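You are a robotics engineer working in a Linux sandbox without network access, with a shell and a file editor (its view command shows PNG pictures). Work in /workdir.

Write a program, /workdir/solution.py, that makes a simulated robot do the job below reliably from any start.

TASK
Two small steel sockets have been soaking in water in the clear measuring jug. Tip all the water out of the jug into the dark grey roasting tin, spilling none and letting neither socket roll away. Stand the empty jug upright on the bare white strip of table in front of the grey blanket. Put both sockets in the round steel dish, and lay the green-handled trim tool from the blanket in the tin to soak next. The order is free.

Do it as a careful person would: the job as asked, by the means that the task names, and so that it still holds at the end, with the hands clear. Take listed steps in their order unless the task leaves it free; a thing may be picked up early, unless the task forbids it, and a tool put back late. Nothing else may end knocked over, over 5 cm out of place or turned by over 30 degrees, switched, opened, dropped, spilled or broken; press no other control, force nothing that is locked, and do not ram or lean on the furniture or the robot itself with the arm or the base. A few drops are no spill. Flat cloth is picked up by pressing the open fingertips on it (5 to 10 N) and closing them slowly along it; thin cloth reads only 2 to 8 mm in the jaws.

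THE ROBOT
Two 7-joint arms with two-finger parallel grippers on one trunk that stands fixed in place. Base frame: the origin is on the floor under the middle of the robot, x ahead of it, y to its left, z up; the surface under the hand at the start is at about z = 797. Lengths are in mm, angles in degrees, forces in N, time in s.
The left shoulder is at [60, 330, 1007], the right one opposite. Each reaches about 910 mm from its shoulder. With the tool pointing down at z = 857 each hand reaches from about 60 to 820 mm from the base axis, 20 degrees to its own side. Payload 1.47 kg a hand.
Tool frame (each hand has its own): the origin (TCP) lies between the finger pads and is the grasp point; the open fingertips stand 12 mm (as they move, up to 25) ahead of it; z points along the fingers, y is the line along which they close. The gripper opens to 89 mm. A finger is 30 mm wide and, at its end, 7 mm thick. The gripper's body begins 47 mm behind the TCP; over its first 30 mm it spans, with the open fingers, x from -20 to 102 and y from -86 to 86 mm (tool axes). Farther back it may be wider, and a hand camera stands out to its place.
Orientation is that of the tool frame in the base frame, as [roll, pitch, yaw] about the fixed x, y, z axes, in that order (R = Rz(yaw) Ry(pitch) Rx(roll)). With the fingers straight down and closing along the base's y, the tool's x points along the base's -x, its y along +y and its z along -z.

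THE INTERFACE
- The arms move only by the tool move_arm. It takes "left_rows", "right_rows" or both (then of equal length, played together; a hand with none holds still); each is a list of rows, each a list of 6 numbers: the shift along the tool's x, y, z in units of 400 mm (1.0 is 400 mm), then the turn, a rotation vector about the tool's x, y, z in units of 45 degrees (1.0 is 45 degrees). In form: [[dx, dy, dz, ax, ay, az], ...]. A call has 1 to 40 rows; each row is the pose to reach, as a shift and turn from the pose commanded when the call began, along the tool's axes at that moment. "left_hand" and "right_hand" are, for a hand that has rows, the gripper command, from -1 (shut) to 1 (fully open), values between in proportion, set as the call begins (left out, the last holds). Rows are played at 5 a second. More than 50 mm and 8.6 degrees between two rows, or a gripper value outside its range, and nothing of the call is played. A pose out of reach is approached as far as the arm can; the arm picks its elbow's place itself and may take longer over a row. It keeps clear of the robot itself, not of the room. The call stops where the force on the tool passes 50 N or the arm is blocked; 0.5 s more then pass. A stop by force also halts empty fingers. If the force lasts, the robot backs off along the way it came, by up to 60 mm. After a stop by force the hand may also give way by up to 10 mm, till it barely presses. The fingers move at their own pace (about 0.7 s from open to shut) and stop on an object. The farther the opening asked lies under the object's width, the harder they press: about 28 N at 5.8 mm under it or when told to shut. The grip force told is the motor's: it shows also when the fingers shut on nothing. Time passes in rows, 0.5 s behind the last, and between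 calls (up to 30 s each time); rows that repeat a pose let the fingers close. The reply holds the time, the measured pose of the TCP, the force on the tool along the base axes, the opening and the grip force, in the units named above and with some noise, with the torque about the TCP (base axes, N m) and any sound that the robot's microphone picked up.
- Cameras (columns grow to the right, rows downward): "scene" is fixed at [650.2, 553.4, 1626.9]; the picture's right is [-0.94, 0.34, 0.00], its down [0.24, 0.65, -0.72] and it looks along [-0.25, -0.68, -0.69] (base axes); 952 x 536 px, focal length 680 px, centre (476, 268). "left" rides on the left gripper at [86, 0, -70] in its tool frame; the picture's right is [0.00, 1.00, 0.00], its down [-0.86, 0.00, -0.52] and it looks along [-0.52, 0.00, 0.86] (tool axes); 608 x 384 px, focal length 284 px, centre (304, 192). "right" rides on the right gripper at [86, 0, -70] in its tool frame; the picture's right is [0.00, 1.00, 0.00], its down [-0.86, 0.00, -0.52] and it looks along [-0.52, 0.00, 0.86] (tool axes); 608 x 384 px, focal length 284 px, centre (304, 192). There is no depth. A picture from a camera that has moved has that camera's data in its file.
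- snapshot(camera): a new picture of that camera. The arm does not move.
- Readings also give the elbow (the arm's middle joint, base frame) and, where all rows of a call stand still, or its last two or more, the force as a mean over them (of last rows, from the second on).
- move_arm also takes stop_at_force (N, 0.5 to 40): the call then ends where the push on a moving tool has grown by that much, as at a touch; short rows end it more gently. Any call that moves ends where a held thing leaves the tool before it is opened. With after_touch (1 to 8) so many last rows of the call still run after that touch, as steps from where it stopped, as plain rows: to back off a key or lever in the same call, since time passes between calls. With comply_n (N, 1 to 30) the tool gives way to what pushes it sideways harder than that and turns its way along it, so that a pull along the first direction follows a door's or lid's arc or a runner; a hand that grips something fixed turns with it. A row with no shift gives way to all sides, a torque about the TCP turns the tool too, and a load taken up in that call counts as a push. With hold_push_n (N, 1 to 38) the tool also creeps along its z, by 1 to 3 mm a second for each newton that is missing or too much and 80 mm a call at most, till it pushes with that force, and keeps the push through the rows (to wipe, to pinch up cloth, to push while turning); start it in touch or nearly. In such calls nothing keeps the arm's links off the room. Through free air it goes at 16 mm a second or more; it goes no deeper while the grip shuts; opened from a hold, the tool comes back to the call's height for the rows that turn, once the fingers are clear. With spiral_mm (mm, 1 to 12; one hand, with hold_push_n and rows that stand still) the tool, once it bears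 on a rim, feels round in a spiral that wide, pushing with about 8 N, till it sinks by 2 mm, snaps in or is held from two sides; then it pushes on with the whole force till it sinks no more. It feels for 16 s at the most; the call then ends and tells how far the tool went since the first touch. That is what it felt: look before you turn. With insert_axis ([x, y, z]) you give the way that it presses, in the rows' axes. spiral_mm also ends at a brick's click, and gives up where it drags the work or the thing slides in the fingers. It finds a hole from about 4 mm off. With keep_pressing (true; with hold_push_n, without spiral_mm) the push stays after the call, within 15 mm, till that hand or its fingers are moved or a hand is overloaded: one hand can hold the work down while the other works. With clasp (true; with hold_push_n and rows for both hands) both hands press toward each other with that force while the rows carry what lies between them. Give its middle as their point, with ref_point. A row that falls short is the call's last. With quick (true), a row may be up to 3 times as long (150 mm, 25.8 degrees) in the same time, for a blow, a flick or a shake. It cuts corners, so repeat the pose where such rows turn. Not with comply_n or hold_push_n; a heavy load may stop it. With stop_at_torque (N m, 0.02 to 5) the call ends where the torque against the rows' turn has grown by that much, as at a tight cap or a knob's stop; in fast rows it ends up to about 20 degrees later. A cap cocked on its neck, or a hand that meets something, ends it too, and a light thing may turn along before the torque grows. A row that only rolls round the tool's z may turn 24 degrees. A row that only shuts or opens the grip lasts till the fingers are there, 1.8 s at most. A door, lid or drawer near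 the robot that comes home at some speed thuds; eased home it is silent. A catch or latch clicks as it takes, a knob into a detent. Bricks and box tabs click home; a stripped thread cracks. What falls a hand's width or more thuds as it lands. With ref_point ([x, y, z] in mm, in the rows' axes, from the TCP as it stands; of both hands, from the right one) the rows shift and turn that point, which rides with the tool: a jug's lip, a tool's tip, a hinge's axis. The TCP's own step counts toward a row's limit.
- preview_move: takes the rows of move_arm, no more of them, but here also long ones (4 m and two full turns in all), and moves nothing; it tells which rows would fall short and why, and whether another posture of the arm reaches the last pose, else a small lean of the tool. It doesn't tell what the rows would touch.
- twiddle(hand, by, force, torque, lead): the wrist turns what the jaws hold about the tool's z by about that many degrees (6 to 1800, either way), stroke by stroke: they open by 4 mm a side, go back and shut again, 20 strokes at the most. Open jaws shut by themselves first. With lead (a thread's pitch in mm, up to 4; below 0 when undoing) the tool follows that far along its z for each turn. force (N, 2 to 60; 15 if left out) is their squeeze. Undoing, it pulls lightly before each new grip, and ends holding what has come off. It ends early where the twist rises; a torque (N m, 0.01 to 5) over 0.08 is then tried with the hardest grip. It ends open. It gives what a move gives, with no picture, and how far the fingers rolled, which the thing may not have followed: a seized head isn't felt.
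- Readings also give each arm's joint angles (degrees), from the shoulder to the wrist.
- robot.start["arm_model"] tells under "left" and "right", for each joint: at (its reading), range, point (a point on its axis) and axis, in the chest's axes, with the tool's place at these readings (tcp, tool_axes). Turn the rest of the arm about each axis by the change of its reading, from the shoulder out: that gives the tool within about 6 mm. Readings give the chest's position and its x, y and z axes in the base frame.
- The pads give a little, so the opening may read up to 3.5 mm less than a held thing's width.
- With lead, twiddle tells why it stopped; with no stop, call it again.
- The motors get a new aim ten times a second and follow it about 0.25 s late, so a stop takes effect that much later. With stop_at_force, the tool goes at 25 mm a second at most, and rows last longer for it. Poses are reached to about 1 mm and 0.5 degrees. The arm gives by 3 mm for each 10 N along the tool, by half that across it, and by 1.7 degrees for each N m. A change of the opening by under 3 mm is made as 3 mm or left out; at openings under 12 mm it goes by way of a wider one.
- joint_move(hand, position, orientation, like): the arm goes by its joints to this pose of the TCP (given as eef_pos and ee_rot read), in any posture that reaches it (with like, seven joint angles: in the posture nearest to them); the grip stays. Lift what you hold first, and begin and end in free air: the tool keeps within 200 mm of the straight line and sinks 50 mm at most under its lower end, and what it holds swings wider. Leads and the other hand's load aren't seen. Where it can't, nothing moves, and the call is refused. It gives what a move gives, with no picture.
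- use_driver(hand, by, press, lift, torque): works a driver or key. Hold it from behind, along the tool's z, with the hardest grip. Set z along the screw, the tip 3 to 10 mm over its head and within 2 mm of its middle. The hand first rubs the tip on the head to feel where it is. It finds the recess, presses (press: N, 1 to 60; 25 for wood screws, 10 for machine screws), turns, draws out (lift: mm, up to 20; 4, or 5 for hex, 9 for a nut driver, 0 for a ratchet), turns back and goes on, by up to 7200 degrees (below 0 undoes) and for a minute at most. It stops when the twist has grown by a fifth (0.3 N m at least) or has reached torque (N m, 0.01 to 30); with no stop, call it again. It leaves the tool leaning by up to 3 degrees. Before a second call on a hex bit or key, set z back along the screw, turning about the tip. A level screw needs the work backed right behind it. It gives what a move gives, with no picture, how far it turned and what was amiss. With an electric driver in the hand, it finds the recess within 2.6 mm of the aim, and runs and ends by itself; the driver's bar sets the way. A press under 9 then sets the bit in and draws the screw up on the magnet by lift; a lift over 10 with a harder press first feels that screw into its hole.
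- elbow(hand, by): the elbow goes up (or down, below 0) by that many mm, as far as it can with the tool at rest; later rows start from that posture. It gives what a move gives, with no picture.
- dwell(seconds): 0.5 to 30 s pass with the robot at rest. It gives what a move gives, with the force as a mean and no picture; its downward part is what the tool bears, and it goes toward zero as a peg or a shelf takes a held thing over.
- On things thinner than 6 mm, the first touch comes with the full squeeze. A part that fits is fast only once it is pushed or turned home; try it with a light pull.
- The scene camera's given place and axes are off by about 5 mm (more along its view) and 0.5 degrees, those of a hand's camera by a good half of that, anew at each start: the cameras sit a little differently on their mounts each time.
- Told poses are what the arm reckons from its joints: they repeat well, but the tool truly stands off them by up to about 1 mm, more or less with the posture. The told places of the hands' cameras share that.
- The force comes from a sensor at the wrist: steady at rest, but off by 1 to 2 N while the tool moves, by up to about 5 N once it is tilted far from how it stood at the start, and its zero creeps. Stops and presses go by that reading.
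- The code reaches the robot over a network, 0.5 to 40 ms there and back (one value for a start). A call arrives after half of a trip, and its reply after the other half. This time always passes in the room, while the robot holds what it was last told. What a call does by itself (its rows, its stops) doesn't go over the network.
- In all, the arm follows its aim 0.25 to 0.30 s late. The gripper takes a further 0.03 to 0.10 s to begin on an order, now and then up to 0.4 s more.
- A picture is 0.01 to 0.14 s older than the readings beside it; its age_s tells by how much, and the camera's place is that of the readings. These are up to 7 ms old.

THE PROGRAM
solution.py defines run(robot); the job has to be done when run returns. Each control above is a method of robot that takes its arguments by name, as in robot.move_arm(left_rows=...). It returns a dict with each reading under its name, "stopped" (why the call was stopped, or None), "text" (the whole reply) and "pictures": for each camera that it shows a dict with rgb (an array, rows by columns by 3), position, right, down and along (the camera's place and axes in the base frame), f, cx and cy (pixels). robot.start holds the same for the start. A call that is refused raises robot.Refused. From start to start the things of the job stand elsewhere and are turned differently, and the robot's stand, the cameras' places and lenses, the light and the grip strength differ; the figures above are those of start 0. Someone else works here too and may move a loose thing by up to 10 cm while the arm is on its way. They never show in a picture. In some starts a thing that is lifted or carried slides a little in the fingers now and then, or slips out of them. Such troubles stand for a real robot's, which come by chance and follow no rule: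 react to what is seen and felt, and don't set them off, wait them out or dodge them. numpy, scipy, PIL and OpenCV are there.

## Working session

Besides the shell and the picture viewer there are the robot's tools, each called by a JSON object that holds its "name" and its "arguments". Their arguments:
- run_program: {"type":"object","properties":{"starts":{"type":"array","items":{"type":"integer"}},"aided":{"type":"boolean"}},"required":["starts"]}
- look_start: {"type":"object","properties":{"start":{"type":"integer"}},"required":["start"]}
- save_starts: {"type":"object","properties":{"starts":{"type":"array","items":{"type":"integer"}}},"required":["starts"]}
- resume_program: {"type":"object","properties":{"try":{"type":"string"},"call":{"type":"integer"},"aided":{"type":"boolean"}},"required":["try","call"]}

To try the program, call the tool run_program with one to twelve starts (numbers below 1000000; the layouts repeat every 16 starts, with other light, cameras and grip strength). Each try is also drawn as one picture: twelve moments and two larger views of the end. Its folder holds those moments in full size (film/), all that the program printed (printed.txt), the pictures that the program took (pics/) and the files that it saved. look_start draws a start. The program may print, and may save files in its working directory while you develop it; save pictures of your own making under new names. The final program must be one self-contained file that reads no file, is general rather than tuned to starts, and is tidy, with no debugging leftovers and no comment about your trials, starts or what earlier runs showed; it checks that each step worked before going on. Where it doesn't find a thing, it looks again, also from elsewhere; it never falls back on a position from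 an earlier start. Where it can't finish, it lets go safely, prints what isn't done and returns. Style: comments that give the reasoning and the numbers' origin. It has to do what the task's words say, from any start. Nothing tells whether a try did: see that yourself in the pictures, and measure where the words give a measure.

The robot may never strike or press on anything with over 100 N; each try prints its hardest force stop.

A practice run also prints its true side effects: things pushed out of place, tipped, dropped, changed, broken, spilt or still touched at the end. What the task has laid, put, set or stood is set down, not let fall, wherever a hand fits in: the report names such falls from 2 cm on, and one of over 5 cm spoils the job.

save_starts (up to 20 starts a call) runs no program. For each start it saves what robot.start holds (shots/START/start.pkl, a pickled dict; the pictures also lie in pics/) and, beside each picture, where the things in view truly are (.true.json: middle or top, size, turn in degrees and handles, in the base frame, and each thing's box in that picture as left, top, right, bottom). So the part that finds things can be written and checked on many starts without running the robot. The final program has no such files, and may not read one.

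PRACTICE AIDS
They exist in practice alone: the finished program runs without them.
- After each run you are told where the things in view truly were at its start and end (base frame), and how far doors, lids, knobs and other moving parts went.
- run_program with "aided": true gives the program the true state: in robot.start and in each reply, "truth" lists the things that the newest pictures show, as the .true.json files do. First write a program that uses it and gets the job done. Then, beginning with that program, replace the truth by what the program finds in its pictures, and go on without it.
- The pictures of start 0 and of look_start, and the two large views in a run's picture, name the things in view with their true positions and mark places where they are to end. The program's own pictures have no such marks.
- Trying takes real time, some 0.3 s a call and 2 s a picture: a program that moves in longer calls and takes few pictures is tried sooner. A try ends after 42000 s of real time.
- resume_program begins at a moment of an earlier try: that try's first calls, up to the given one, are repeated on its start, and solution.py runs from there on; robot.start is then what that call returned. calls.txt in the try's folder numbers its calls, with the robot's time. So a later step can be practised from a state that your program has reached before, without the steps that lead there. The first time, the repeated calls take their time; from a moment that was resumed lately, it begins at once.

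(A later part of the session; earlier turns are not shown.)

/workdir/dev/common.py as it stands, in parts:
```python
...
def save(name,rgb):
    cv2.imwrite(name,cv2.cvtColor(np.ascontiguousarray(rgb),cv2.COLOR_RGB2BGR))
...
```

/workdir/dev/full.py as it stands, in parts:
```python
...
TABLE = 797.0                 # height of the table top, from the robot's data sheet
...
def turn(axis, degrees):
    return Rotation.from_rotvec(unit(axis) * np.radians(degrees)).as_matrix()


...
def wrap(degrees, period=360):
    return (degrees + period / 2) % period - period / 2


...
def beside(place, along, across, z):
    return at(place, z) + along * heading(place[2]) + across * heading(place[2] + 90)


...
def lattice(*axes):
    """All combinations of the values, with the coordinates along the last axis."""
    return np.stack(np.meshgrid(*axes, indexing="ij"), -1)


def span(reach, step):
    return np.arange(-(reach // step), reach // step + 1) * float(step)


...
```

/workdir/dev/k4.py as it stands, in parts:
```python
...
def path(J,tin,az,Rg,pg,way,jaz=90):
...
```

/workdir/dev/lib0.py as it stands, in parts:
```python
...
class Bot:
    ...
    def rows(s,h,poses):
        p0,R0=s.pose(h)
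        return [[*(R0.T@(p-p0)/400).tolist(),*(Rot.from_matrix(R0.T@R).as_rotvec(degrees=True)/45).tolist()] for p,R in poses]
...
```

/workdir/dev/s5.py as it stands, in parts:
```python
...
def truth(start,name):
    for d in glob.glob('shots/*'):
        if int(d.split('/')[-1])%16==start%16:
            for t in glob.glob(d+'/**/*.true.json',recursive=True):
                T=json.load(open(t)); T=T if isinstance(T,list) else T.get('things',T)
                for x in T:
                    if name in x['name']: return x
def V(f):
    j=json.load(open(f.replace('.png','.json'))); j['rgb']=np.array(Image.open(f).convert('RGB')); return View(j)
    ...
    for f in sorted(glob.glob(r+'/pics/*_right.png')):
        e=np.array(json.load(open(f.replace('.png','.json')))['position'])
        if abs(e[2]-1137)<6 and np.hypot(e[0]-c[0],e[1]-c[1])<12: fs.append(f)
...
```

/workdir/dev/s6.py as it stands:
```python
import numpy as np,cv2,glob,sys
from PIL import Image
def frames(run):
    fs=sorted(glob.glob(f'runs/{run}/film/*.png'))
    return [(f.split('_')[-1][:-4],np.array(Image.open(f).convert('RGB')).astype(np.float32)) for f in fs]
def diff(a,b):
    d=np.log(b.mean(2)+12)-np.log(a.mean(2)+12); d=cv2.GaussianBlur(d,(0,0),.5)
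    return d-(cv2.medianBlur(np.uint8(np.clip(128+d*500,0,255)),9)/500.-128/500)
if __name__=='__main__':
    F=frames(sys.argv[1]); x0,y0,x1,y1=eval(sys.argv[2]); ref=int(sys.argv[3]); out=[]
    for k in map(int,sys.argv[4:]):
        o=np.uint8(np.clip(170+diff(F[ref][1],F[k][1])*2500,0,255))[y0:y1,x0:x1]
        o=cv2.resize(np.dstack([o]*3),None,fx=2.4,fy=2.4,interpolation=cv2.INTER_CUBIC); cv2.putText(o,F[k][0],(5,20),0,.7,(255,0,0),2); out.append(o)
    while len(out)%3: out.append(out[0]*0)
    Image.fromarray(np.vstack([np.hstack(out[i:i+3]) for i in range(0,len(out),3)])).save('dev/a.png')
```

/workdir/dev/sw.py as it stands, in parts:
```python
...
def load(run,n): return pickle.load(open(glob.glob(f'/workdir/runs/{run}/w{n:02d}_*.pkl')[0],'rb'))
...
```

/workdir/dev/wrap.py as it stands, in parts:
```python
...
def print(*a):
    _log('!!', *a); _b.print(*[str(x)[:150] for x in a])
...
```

View /workdir/dev/a.png

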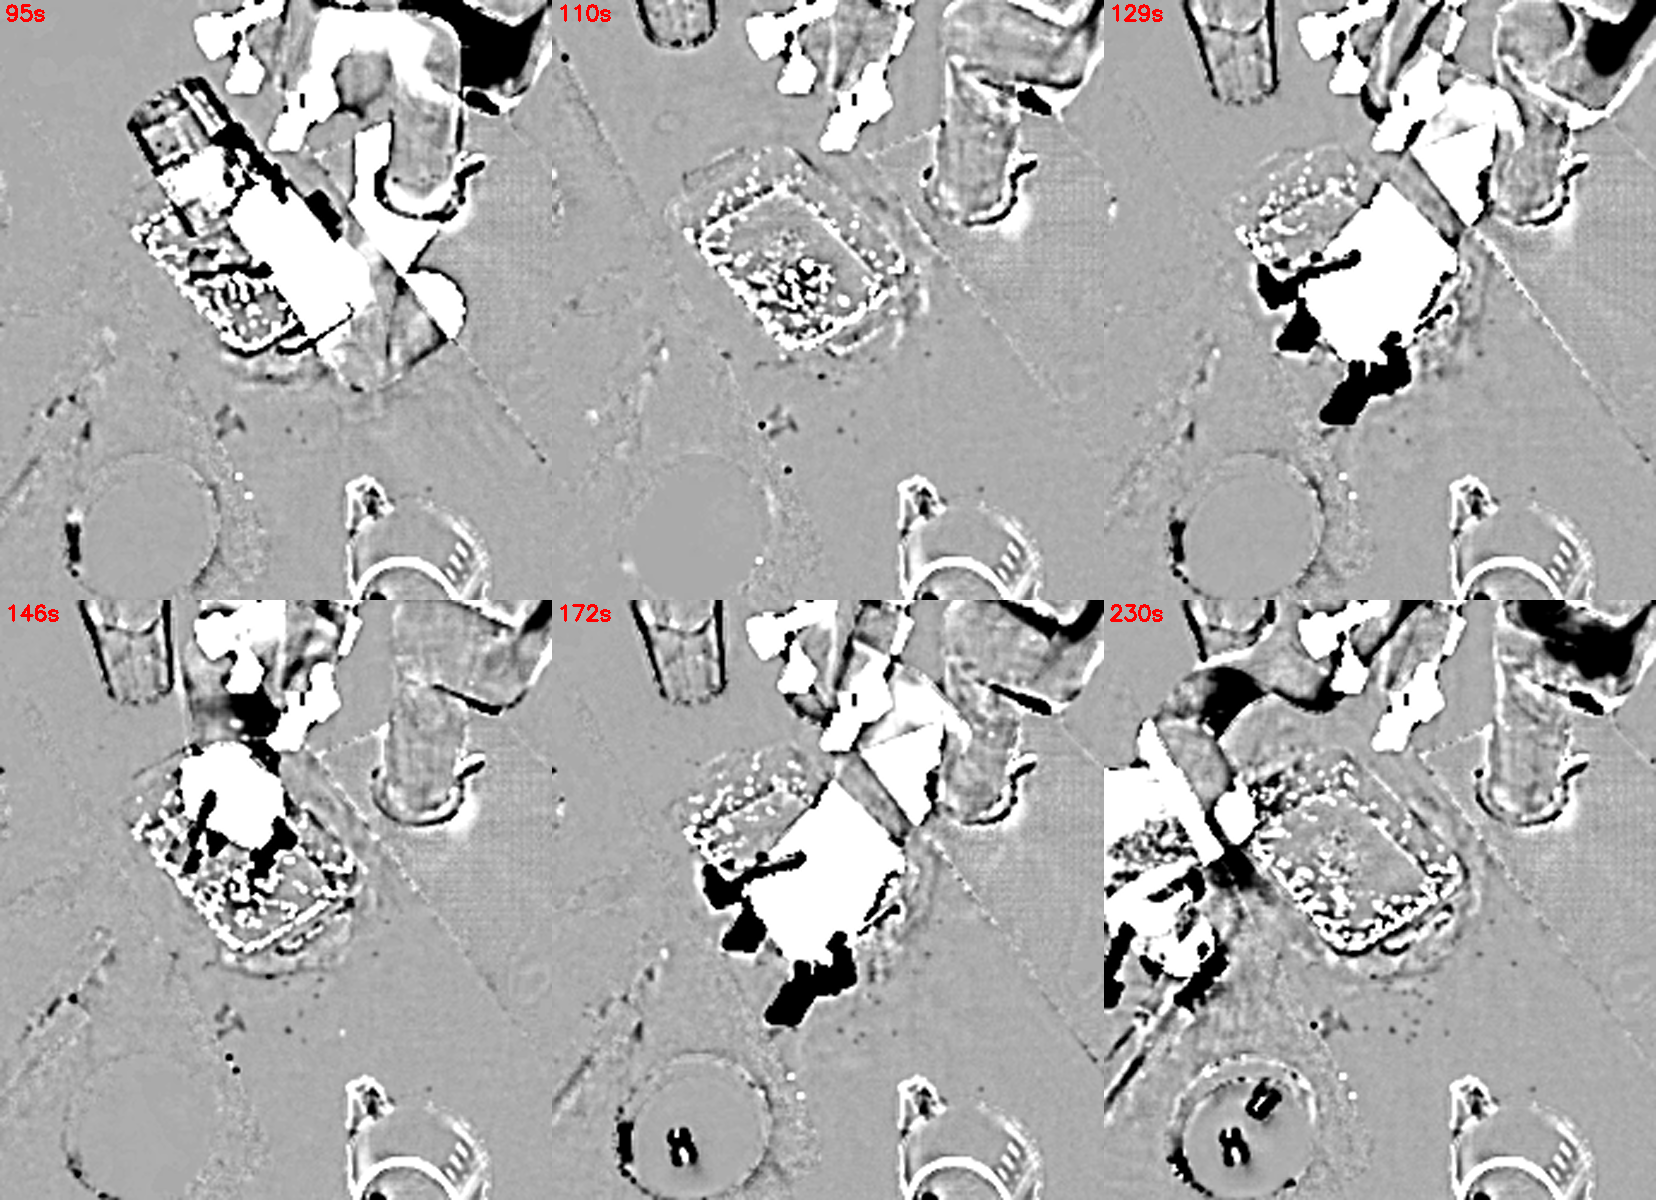

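```bash
cd /workdir; for s in 83 99 35; do ls runs/012_start$s/film | tr '\n' ' '; grep "tilt" runs/012_start$s/log.txt | cut -c1-22 | tr '\n' ' '; echo; done; cat > dev/s7.py <<'EOF'
import sys; sys.path.insert(0,'dev')
from s6 import *
x0,y0,x1,y1=eval(sys.argv[1]); rows=[]
for spec in sys.argv[2:]:
    run,ref,ks=spec.split(':'); F=frames(run); out=[]
    for k in map(int,ks.split(',')):
        o=np.uint8(np.clip(170+diff(F[int(ref)][1],F[k][1])*2500,0,255))[y0:y1,x0:x1]
        o=cv2.resize(np.dstack([o]*3),None,fx=2,fy=2,interpolation=cv2.INTER_CUBIC); cv2.putText(o,run[9:]+' '+F[k][0],(5,20),0,.7,(255,0,0),2); out.append(o)
    rows.append(np.hstack(out))
Image.fromarray(np.vstack(rows)).save('dev/a.png')
EOF
python dev/s7.py "(270,160,450,350)" 012_start83:1:5,6,7,8,9 012_start99:1:5,6,7,8,9 012_start35:1:5,6,7,8,9
```

```text
00_0s.png 01_14s.png 02_39s.png 03_46s.png 04_60s.png 05_73s.png 06_94s.png 07_111s.png 08_124s.png 09_136s.png 10_156s.png 11_165s.png [83s cpu21] tilt 45 [  [85s cpu21] tilt 55 [  [118s cpu22] tilt 88 [ [122s cpu23] tilt 100  [124s cpu23] tilt 106  [128s cpu23] tilt 118  
00_0s.png 01_15s.png 02_34s.png 03_46s.png 04_60s.png 05_78s.png 06_83s.png 07_102s.png 08_116s.png 09_131s.png 10_139s.png 11_149s.png [83s cpu21] tilt 45 [- [85s cpu21] tilt 55 [- [104s cpu22] tilt 88 [ [107s cpu22] tilt 100  [110s cpu22] tilt 106  [113s cpu22] tilt 118  
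00_0s.png 01_15s.png 02_35s.png 03_47s.png 04_60s.png 05_78s.png 06_86s.png 07_98s.png 08_109s.png 09_123s.png 10_130s.png 11_137s.png [83s cpu21] tilt 45 [  [86s cpu21] tilt 55 [  [92s cpu22] tilt 88 [  [95s cpu22] tilt 100 [ [98s cpu22] tilt 106 [ [101s cpu22] tilt 118  
```

View /workdir/dev/a.png

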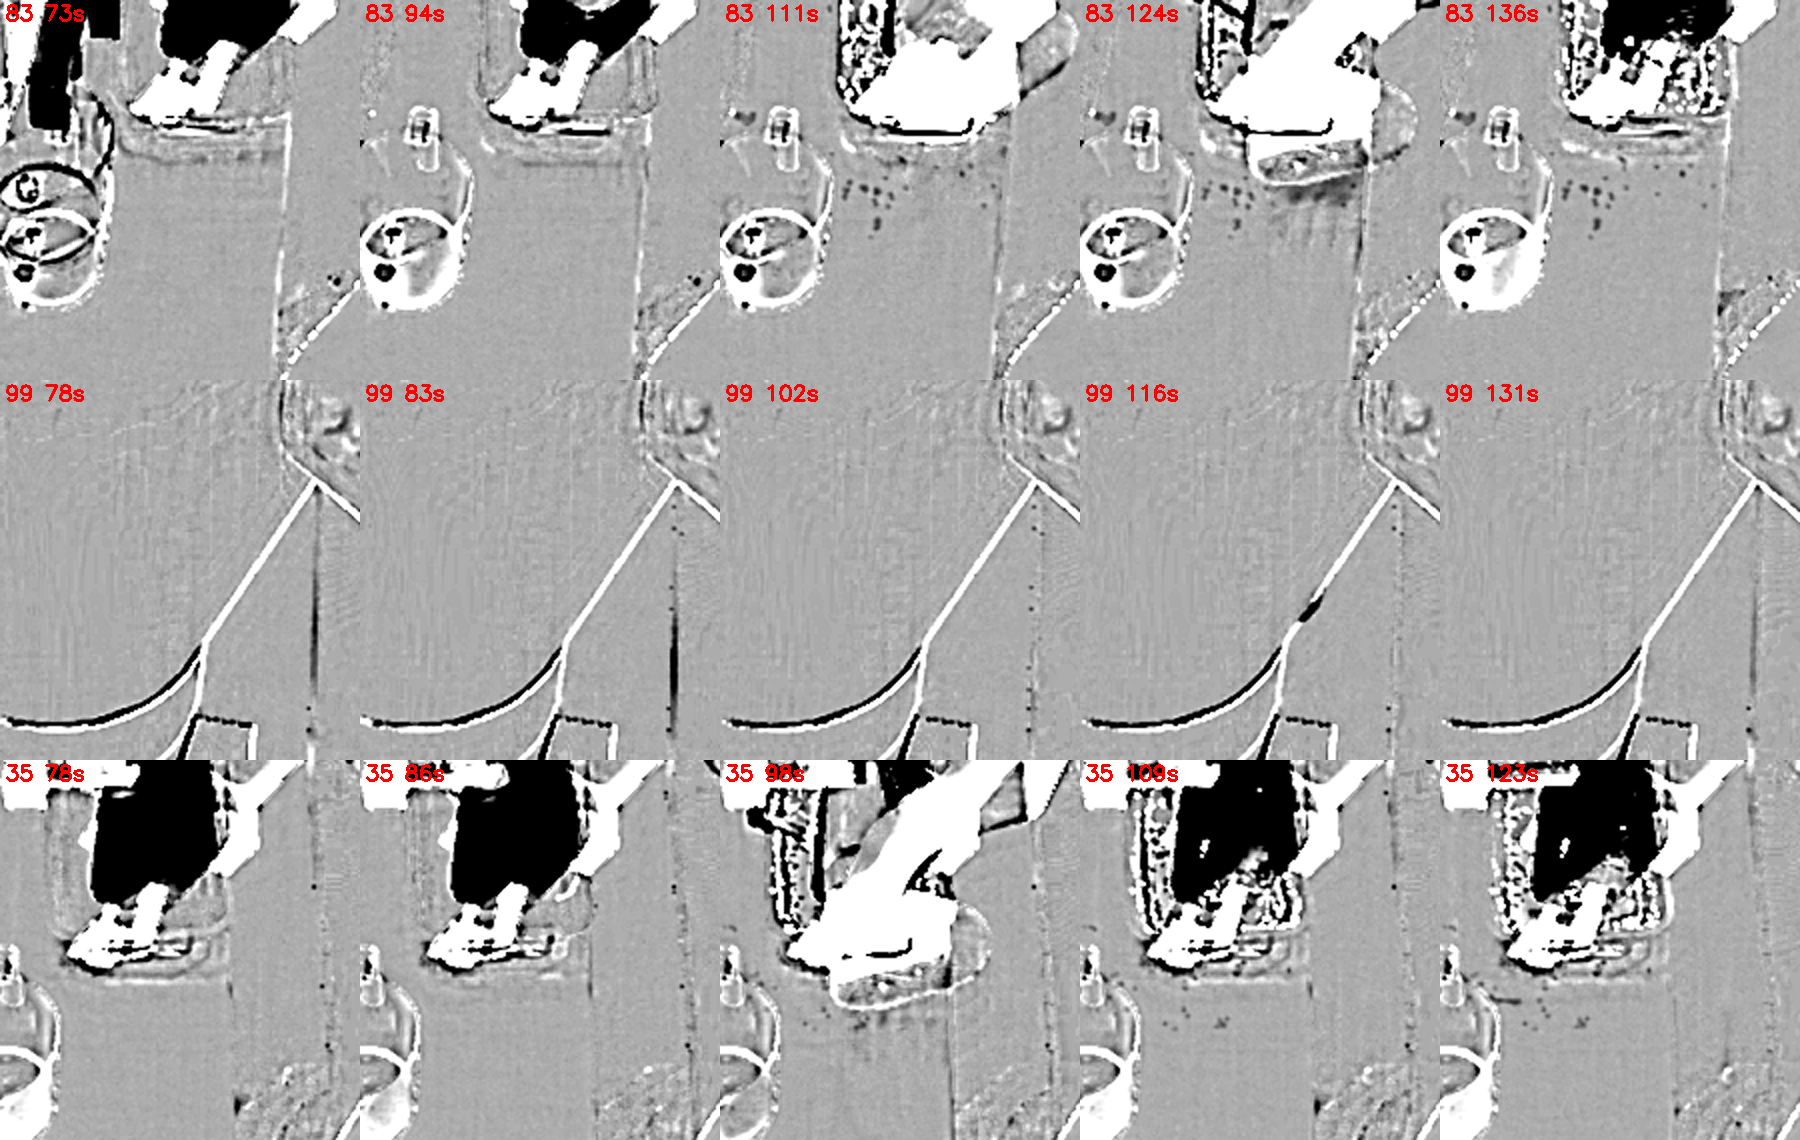

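```bash
cd /workdir; cat > dev/s8.py <<'EOF'
import sys,json; sys.path.insert(0,'dev')
from s6 import *
exec(open('dev/s5.py').read().split('def V(f)')[0])
out=[]
runs=sys.argv[1:]
for run in runs:
    st=int(run.split('start')[-1]); x=truth(st,'tin'); c=x['centre']; tin=np.array([c[0],c[1],wrap(x['yaw']-90,180)+90])
    j=json.load(open(f'runs/{run}/pics/000_scene.json')); e=np.array(j['position']); A=np.array([j['right'],j['down'],j['along']])
    pts=beside(tin,0,0,TABLE)+lattice(-span(200,1.3),-span(330,1.3),[0])[:,:,0]@turn(Z,tin[2]-90).T
    d=(pts-e)@A.T; uv=np.float32((np.array([j['cx'],j['cy']])+j['f']*d[...,:2]/d[...,2:])*640/952+[0,20]-.5)
    F=frames(run); t=[int(f[0][:-1]) for f in F]
    calls=[l.split() for l in open(f'runs/{run}/calls.txt')]; dw=[float(c[1]) for c in calls if c[-1]=='dwell']; end=dw[1]
    pre=[k for k in range(11) if 5<t[k]<end-22]; post=[k for k in range(11) if t[k]>end-6]
    def wet(ks):
        D=np.array([[diff(F[a][1],F[b][1]) for a in pre] for b in ks]).reshape(-1,400,640)
        return np.median(D,0)
    for ks in (post[:3],post[-3:]):
        o=cv2.remap(np.float32(wet(ks)),uv,None,cv2.INTER_CUBIC); o=np.dstack([np.uint8(np.clip(190+o*3500,0,255))]*3).copy()
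        cv2.putText(o,f'{st} {[t[k] for k in ks]}',(150,20),0,.55,(255,0,0),2); out.append(o)
while len(out)%4: out.append(out[0]*0)
Image.fromarray(np.vstack([np.hstack(out[i:i+4]) for i in range(0,len(out),4)])).save('dev/a.png')
EOF
python dev/s8.py 020_start241 020_start243 020_start246 020_start249 020_start251 020_start253 014_start177 014_start181 014_start188 014_start184 014_start186 014_start190
for r in runs/014* runs/013* runs/015* runs/016* runs/019*; do echo -n "$r: "; awk '/> jug_step/{j=1} /> socket_step|> tool_step/{j=0} j&&/stopped|touch|force/{print}' $r/log.txt | sed -E 's/.*\[ *[-0-9.]+ +[-0-9.]+ +([0-9.]+) *\] w ([0-9.]+).*/\1 w\2/' | tr '\n' ';'; echo; done
```

```text
runs/014_start176: 905.2 w49.9;
runs/014_start177: 919.3 w48.8;919.2 w48.8;
runs/014_start178: 916.3 w48.8;916.3 w48.8;
runs/014_start180: 905.4 w50.1;
runs/014_start181: 906.2 w49.9;
runs/014_start182: 904. w50.0;
runs/014_start183: 906.9 w49.9;
runs/014_start184: 904.6 w49.9;
runs/014_start186: 905. w50.0;
runs/014_start188: 905.5 w49.9;
runs/014_start190: 905.3 w49.7;
runs/014_start191: 914.5 w49.1;914.1 w49.1;
runs/013_start160: 905.8 w50.1;[116s cpu25] !! At 116 s: forced put back;904.9 w50.1;906.7 w50.1;904.6 w50.1;905.1 w50.1;905. w50.1;904.5 w50.1;904.7 w50.1;905.4 w50.1;[447s cpu50] !! forced put back;
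runs/013_start162: 913. w49.6;912.4 w49.6;[117s cpu24] !! At 117 s: forced put back;913.5 w49.2;912.4 w49.2;910.1 w49.2;909.7 w49.2;914.5 w49.2;914.1 w49.2;909.3 w49.6;908.8 w49.6;905. w50.0;914.9 w49.2;914.7 w49.2;906.9 w50.0;905.2 w50.0;[451s cpu49] !! forced put back;
runs/013_start165: 908.5 w50.0;[117s cpu24] !! At 117 s: forced put back;916.8 w48.7;916.4 w48.7;907.8 w50.0;909. w49.6;908.7 w49.6;905.8 w50.0;905. w50.0;906.2 w50.0;907.1 w50.0;909.1 w50.0;908.8 w49.6;[448s cpu48] !! forced put back;
runs/013_start166: 909.8 w49.2;909.6 w49.2;[122s cpu25] !! At 122 s: forced put back;910.2 w49.6;909.8 w49.6;912.2 w49.6;912.3 w49.6;905.2 w49.9;911.7 w49.6;911.3 w49.6;910.3 w49.6;909.7 w49.6;916.5 w48.8;916. w48.8;905.3 w49.9;915.1 w49.2;914.8 w49.2;[468s cpu51] !! forced put back;
runs/015_start208: 907.4 w50.2;
runs/015_start209: 904.8 w49.9;
runs/015_start210: 906.4 w50.0;
runs/015_start211: 909.7 w49.5;909.3 w49.5;
runs/015_start212: 905.6 w49.9;
runs/015_start213: 905.5 w50.0;
runs/016_start209: 914.4 w49.1;914.9 w49.1;
runs/016_start211: 906.7 w49.9;
runs/016_start214: 905.7 w49.9;
runs/016_start215: 905.9 w49.9;
runs/016_start216: 904.4 w50.0;
runs/016_start217: 904.8 w49.9;
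runs/019_start224: 905.3 w50.0;
runs/019_start225: 916.7 w49.2;916.9 w48.8;
runs/019_start226: 906.4 w50.0;
runs/019_start227: 907.8 w49.6;
runs/019_start229: 904.5 w49.9;
runs/019_start230: 904.9 w49.9;
```

View /workdir/dev/a.png

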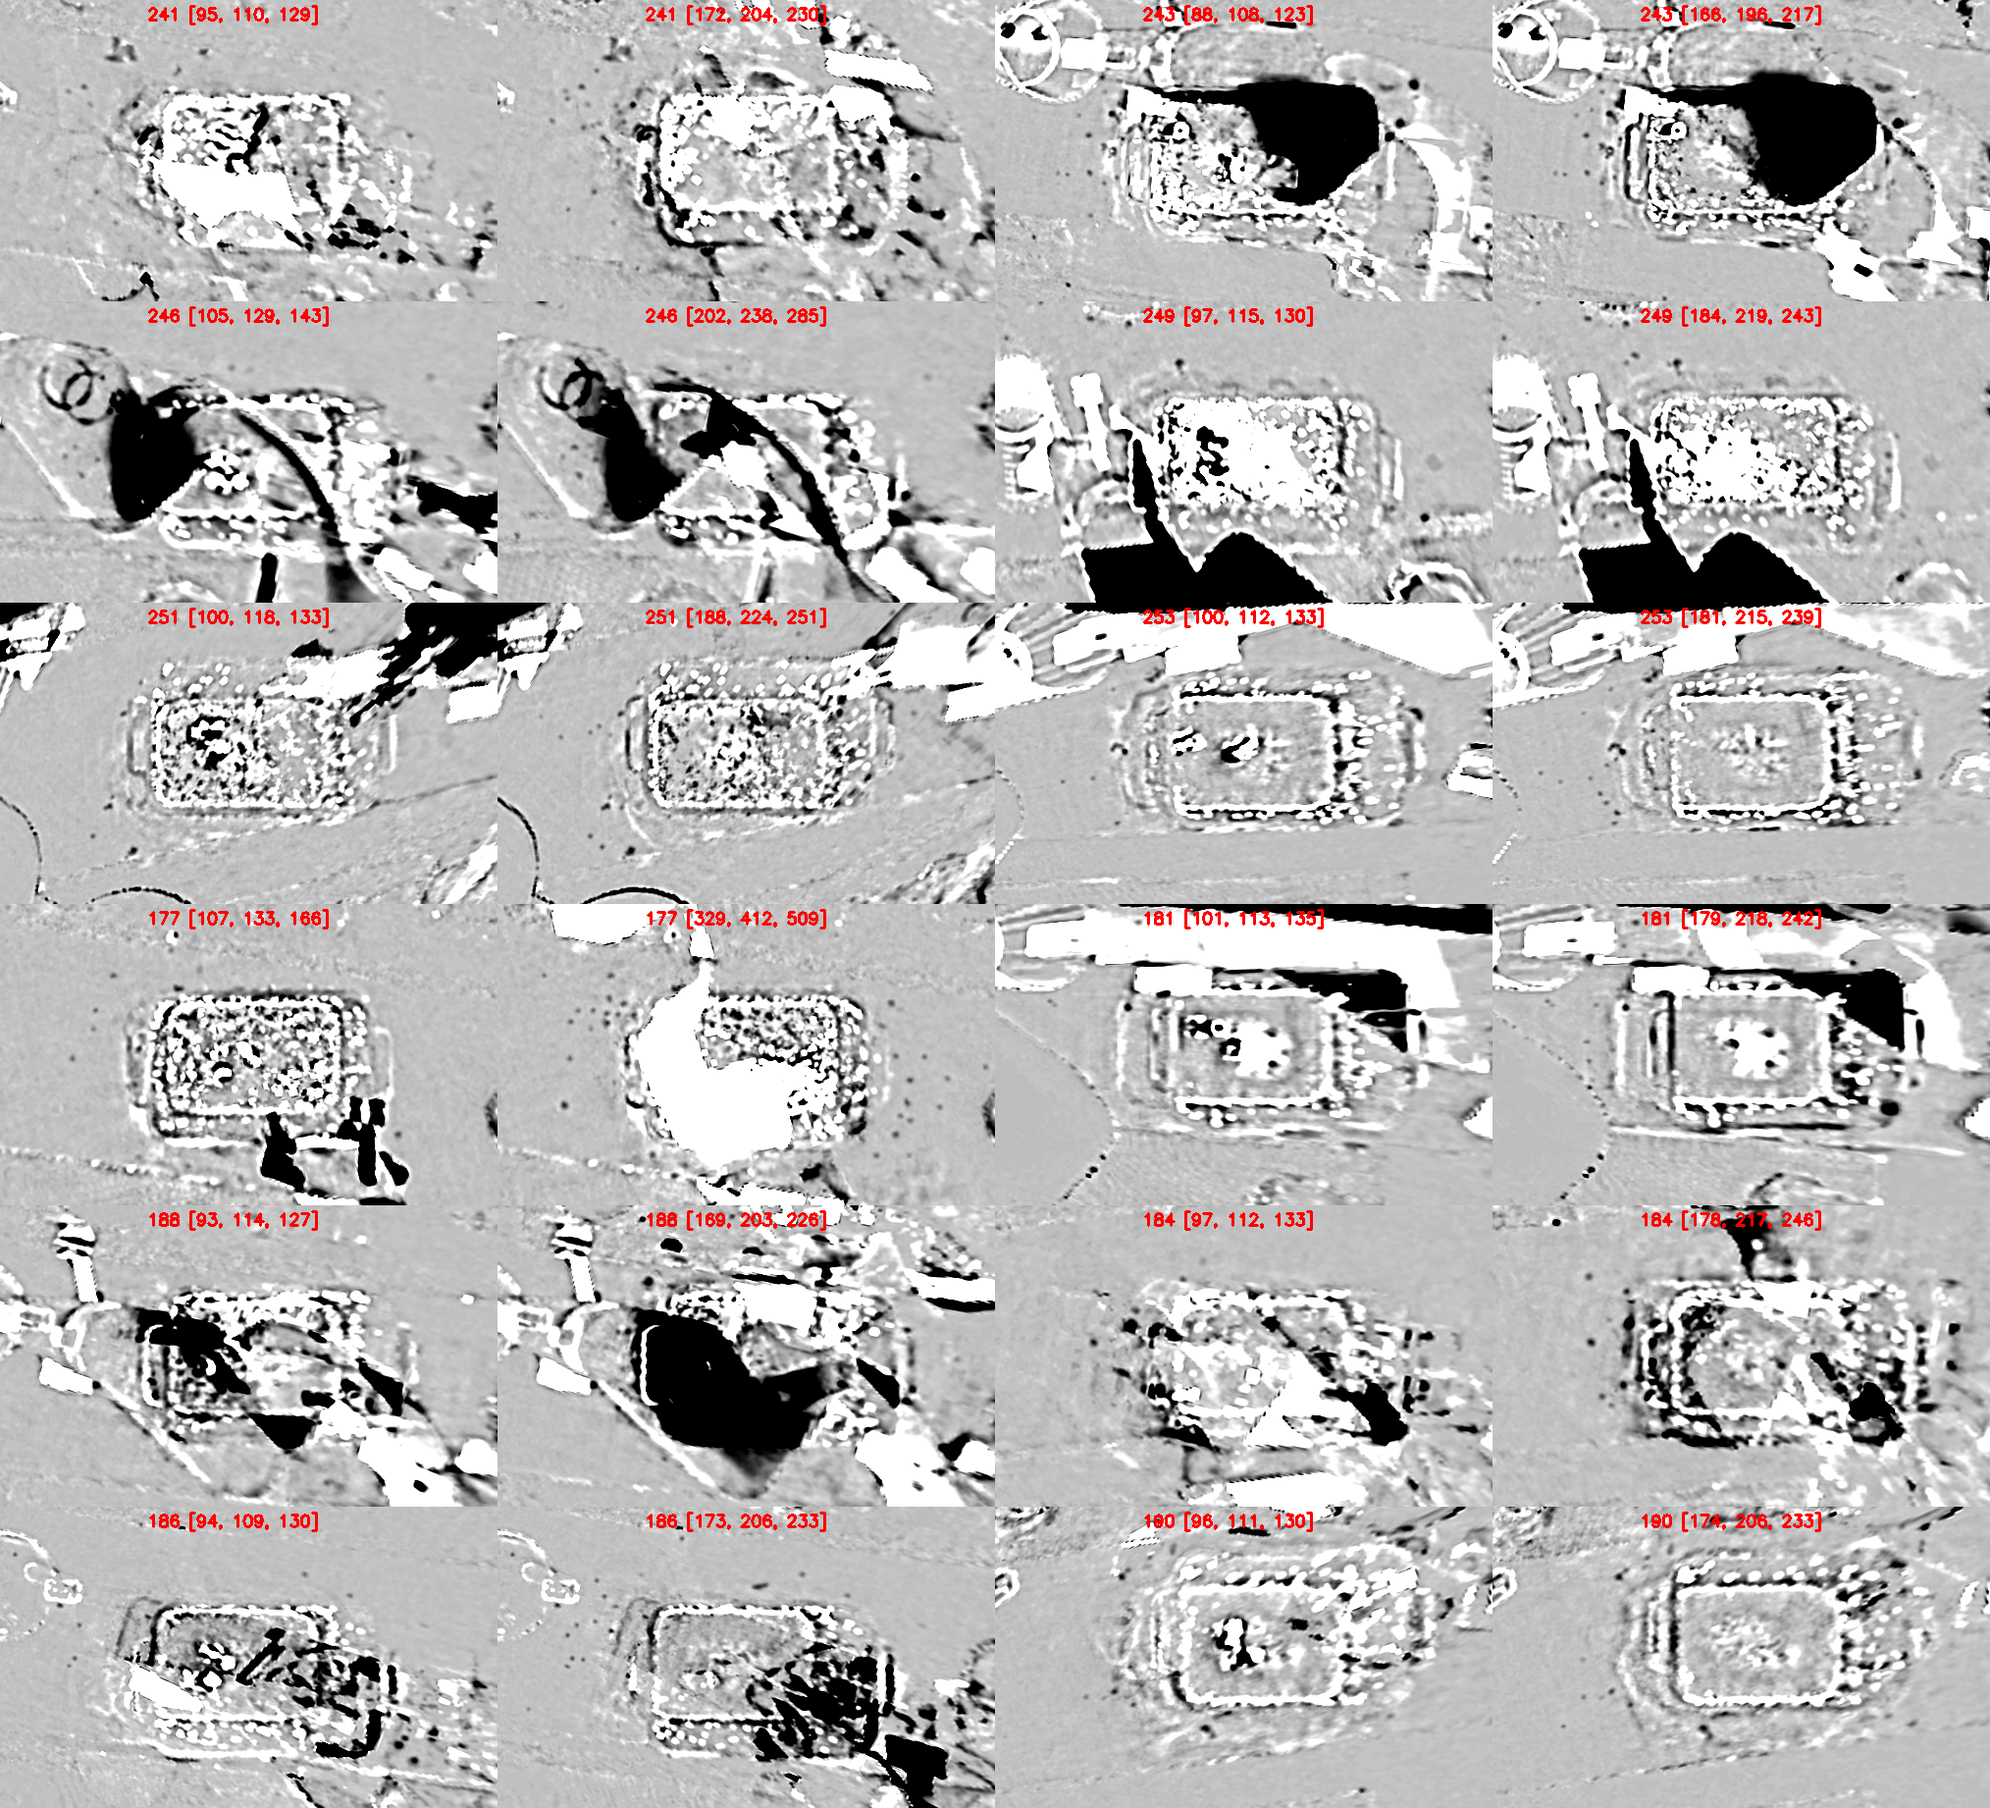

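```bash
cd /workdir; python - <<'EOF'
import re,glob,numpy as np
rows=[]
for r in sorted(glob.glob('runs/01[3-9]*')):
    g=None; last=None
    for l in open(r+'/log.txt'):
        m=re.search(r'move_arm (\w+) \[\s*(\S+)\s+(\S+)\s+(\S+?)\s*\] w (\S+) F \[.*?\] ?(.*)',l)
        if '> take' in l: g='want'
        if m:
            z,w,st=float(m[4]),float(m[5]),m[6]
            if g=='want' and 44<w<56 and not st: g=(z,w)
            elif isinstance(g,tuple) and st and 44<w<56: rows.append((g[1],w,z-g[0],g[0])); g=None
R=np.array(rows); R=R[np.argsort(R[:,0]-R[:,1])]
for a in R: print('grip %.1f now %.1f  dw %.1f  slid %.1f  z0 %.1f'%(a[0],a[1],a[0]-a[1],a[2],a[3]))
EOF
```

```text
Traceback (most recent call last):
  File "<stdin>", line 5, in <module>
FileNotFoundError: [Errno 2] No such file or directory: 'runs/017_start217/log.txt'
```

{"name": "save_starts", "arguments": {"starts": [1009,1025,1041,1057,1073,1089,1105,1121,1137,1153,1169,1185,1201,1217,1233,1249,1265,1281,1297,1313]}}

```text
shots/1009: start.pkl, pics/000_scene.true.json, pics/000_right.true.json, pics/000_left.true.json
shots/1025: start.pkl, pics/000_scene.true.json, pics/000_right.true.json, pics/000_left.true.json
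shots/1041: start.pkl, pics/000_scene.true.json, pics/000_right.true.json, pics/000_left.true.json
shots/1057: start.pkl, pics/000_scene.true.json, pics/000_right.true.json, pics/000_left.true.json
shots/1073: start.pkl, pics/000_scene.true.json, pics/000_right.true.json, pics/000_left.true.json
shots/1089: start.pkl, pics/000_scene.true.json, pics/000_right.true.json, pics/000_left.true.json
shots/1105: start.pkl, pics/000_scene.true.json, pics/000_right.true.json, pics/000_left.true.json
shots/1121: start.pkl, pics/000_scene.true.json, pics/000_right.true.json, pics/000_left.true.json
shots/1137: start.pkl, pics/000_scene.true.json, pics/000_right.true.json, pics/000_left.true.json
shots/1153: start.pkl, pics/000_scene.true.json, pics/000_right.true.json, pics/000_left.true.json
shots/1169: start.pkl, pics/000_scene.true.json, pics/000_right.true.json, pics/000_left.true.json
shots/1185: start.pkl, pics/000_scene.true.json, pics/000_right.true.json, pics/000_left.true.json
shots/1201: start.pkl, pics/000_scene.true.json, pics/000_right.true.json, pics/000_left.true.json
shots/1217: start.pkl, pics/000_scene.true.json, pics/000_right.true.json, pics/000_left.true.json
shots/1233: start.pkl, pics/000_scene.true.json, pics/000_right.true.json, pics/000_left.true.json
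shots/1249: start.pkl, pics/000_scene.true.json, pics/000_right.true.json, pics/000_left.true.json
shots/1265: start.pkl, pics/000_scene.true.json, pics/000_right.true.json, pics/000_left.true.json
shots/1281: start.pkl, pics/000_scene.true.json, pics/000_right.true.json, pics/000_left.true.json
shots/1297: start.pkl, pics/000_scene.true.json, pics/000_right.true.json, pics/000_left.true.json
shots/1313: start.pkl, pics/000_scene.true.json, pics/000_right.true.json, pics/000_left.true.json
```

```bash
cd /workdir; python - <<'EOF'
import re,glob,numpy as np,os,json,cv2
from PIL import Image
rows=[]
for r in sorted(glob.glob('runs/01[3-9]*')):
    g=None
    if not os.path.exists(r+'/log.txt'): continue
    for l in open(r+'/log.txt'):
        m=re.search(r'move_arm (\w+) \[\s*(\S+)\s+(\S+)\s+(\S+?)\s*\] w (\S+) F \[.*?\] ?(.*)',l)
        if '> take' in l: g='want'
        if m:
            z,w,st=float(m[4]),float(m[5]),m[6]
            if g=='want' and 44<w<56 and not st: g=(z,w)
            elif isinstance(g,tuple) and st and 44<w<56: rows.append((g[1],w,z-g[0],g[0])); g=None
R=np.array(rows); dw=(R[:,0]-R[:,1]).round(1)
for d in np.unique(dw): print(d, np.sort(R[dw==d,2]).round(1))
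print(np.unique(R[:,0],return_counts=True), R[:,3].min(), R[:,3].max())
ims=[]
for s in range(1009,1314,16):
    im=np.array(Image.open(f'shots/{s}/pics/000_scene.png').convert('RGB')); im=cv2.resize(im,None,fx=.4,fy=.4,interpolation=cv2.INTER_AREA)
    cv2.putText(im,str(s),(5,20),0,.7,(255,0,0),2); ims.append(im)
Image.fromarray(np.vstack([np.hstack(ims[i:i+4]) for i in range(0,20,4)])).save('dev/a.png')
EOF
```

```text
0.0 [-0.6 -0.5 -0.4 -0.4 -0.4 -0.2 -0.2 -0.2 -0.2 -0.1 -0.1  0.   0.   0.
  0.1  0.1  0.1  0.1  0.1  0.1  0.3  0.3  0.4  0.4  0.5  0.6  0.6  1.
  1.   1.   1.   1.1  1.2  1.3  1.4  1.5  1.6  1.8  1.8  2.4  3.2  3.9]
0.2 [0.5]
0.3 [5.  5.4 6.1 7.4]
0.4 [2.8 2.9 4.3 4.5 4.8 8.3]
0.7 [ 4.3 10.1]
0.8 [ 5.4  7.7  9.   9.5  9.9 12. ]
0.9 [9.7]
1.1 [10.7 11.7]
1.2 [14.2]
1.3 [11.7]
(array([49.9, 50. , 50.1, 50.2, 50.4]), array([26, 28, 10,  1,  1])) 903.9 906.1
```

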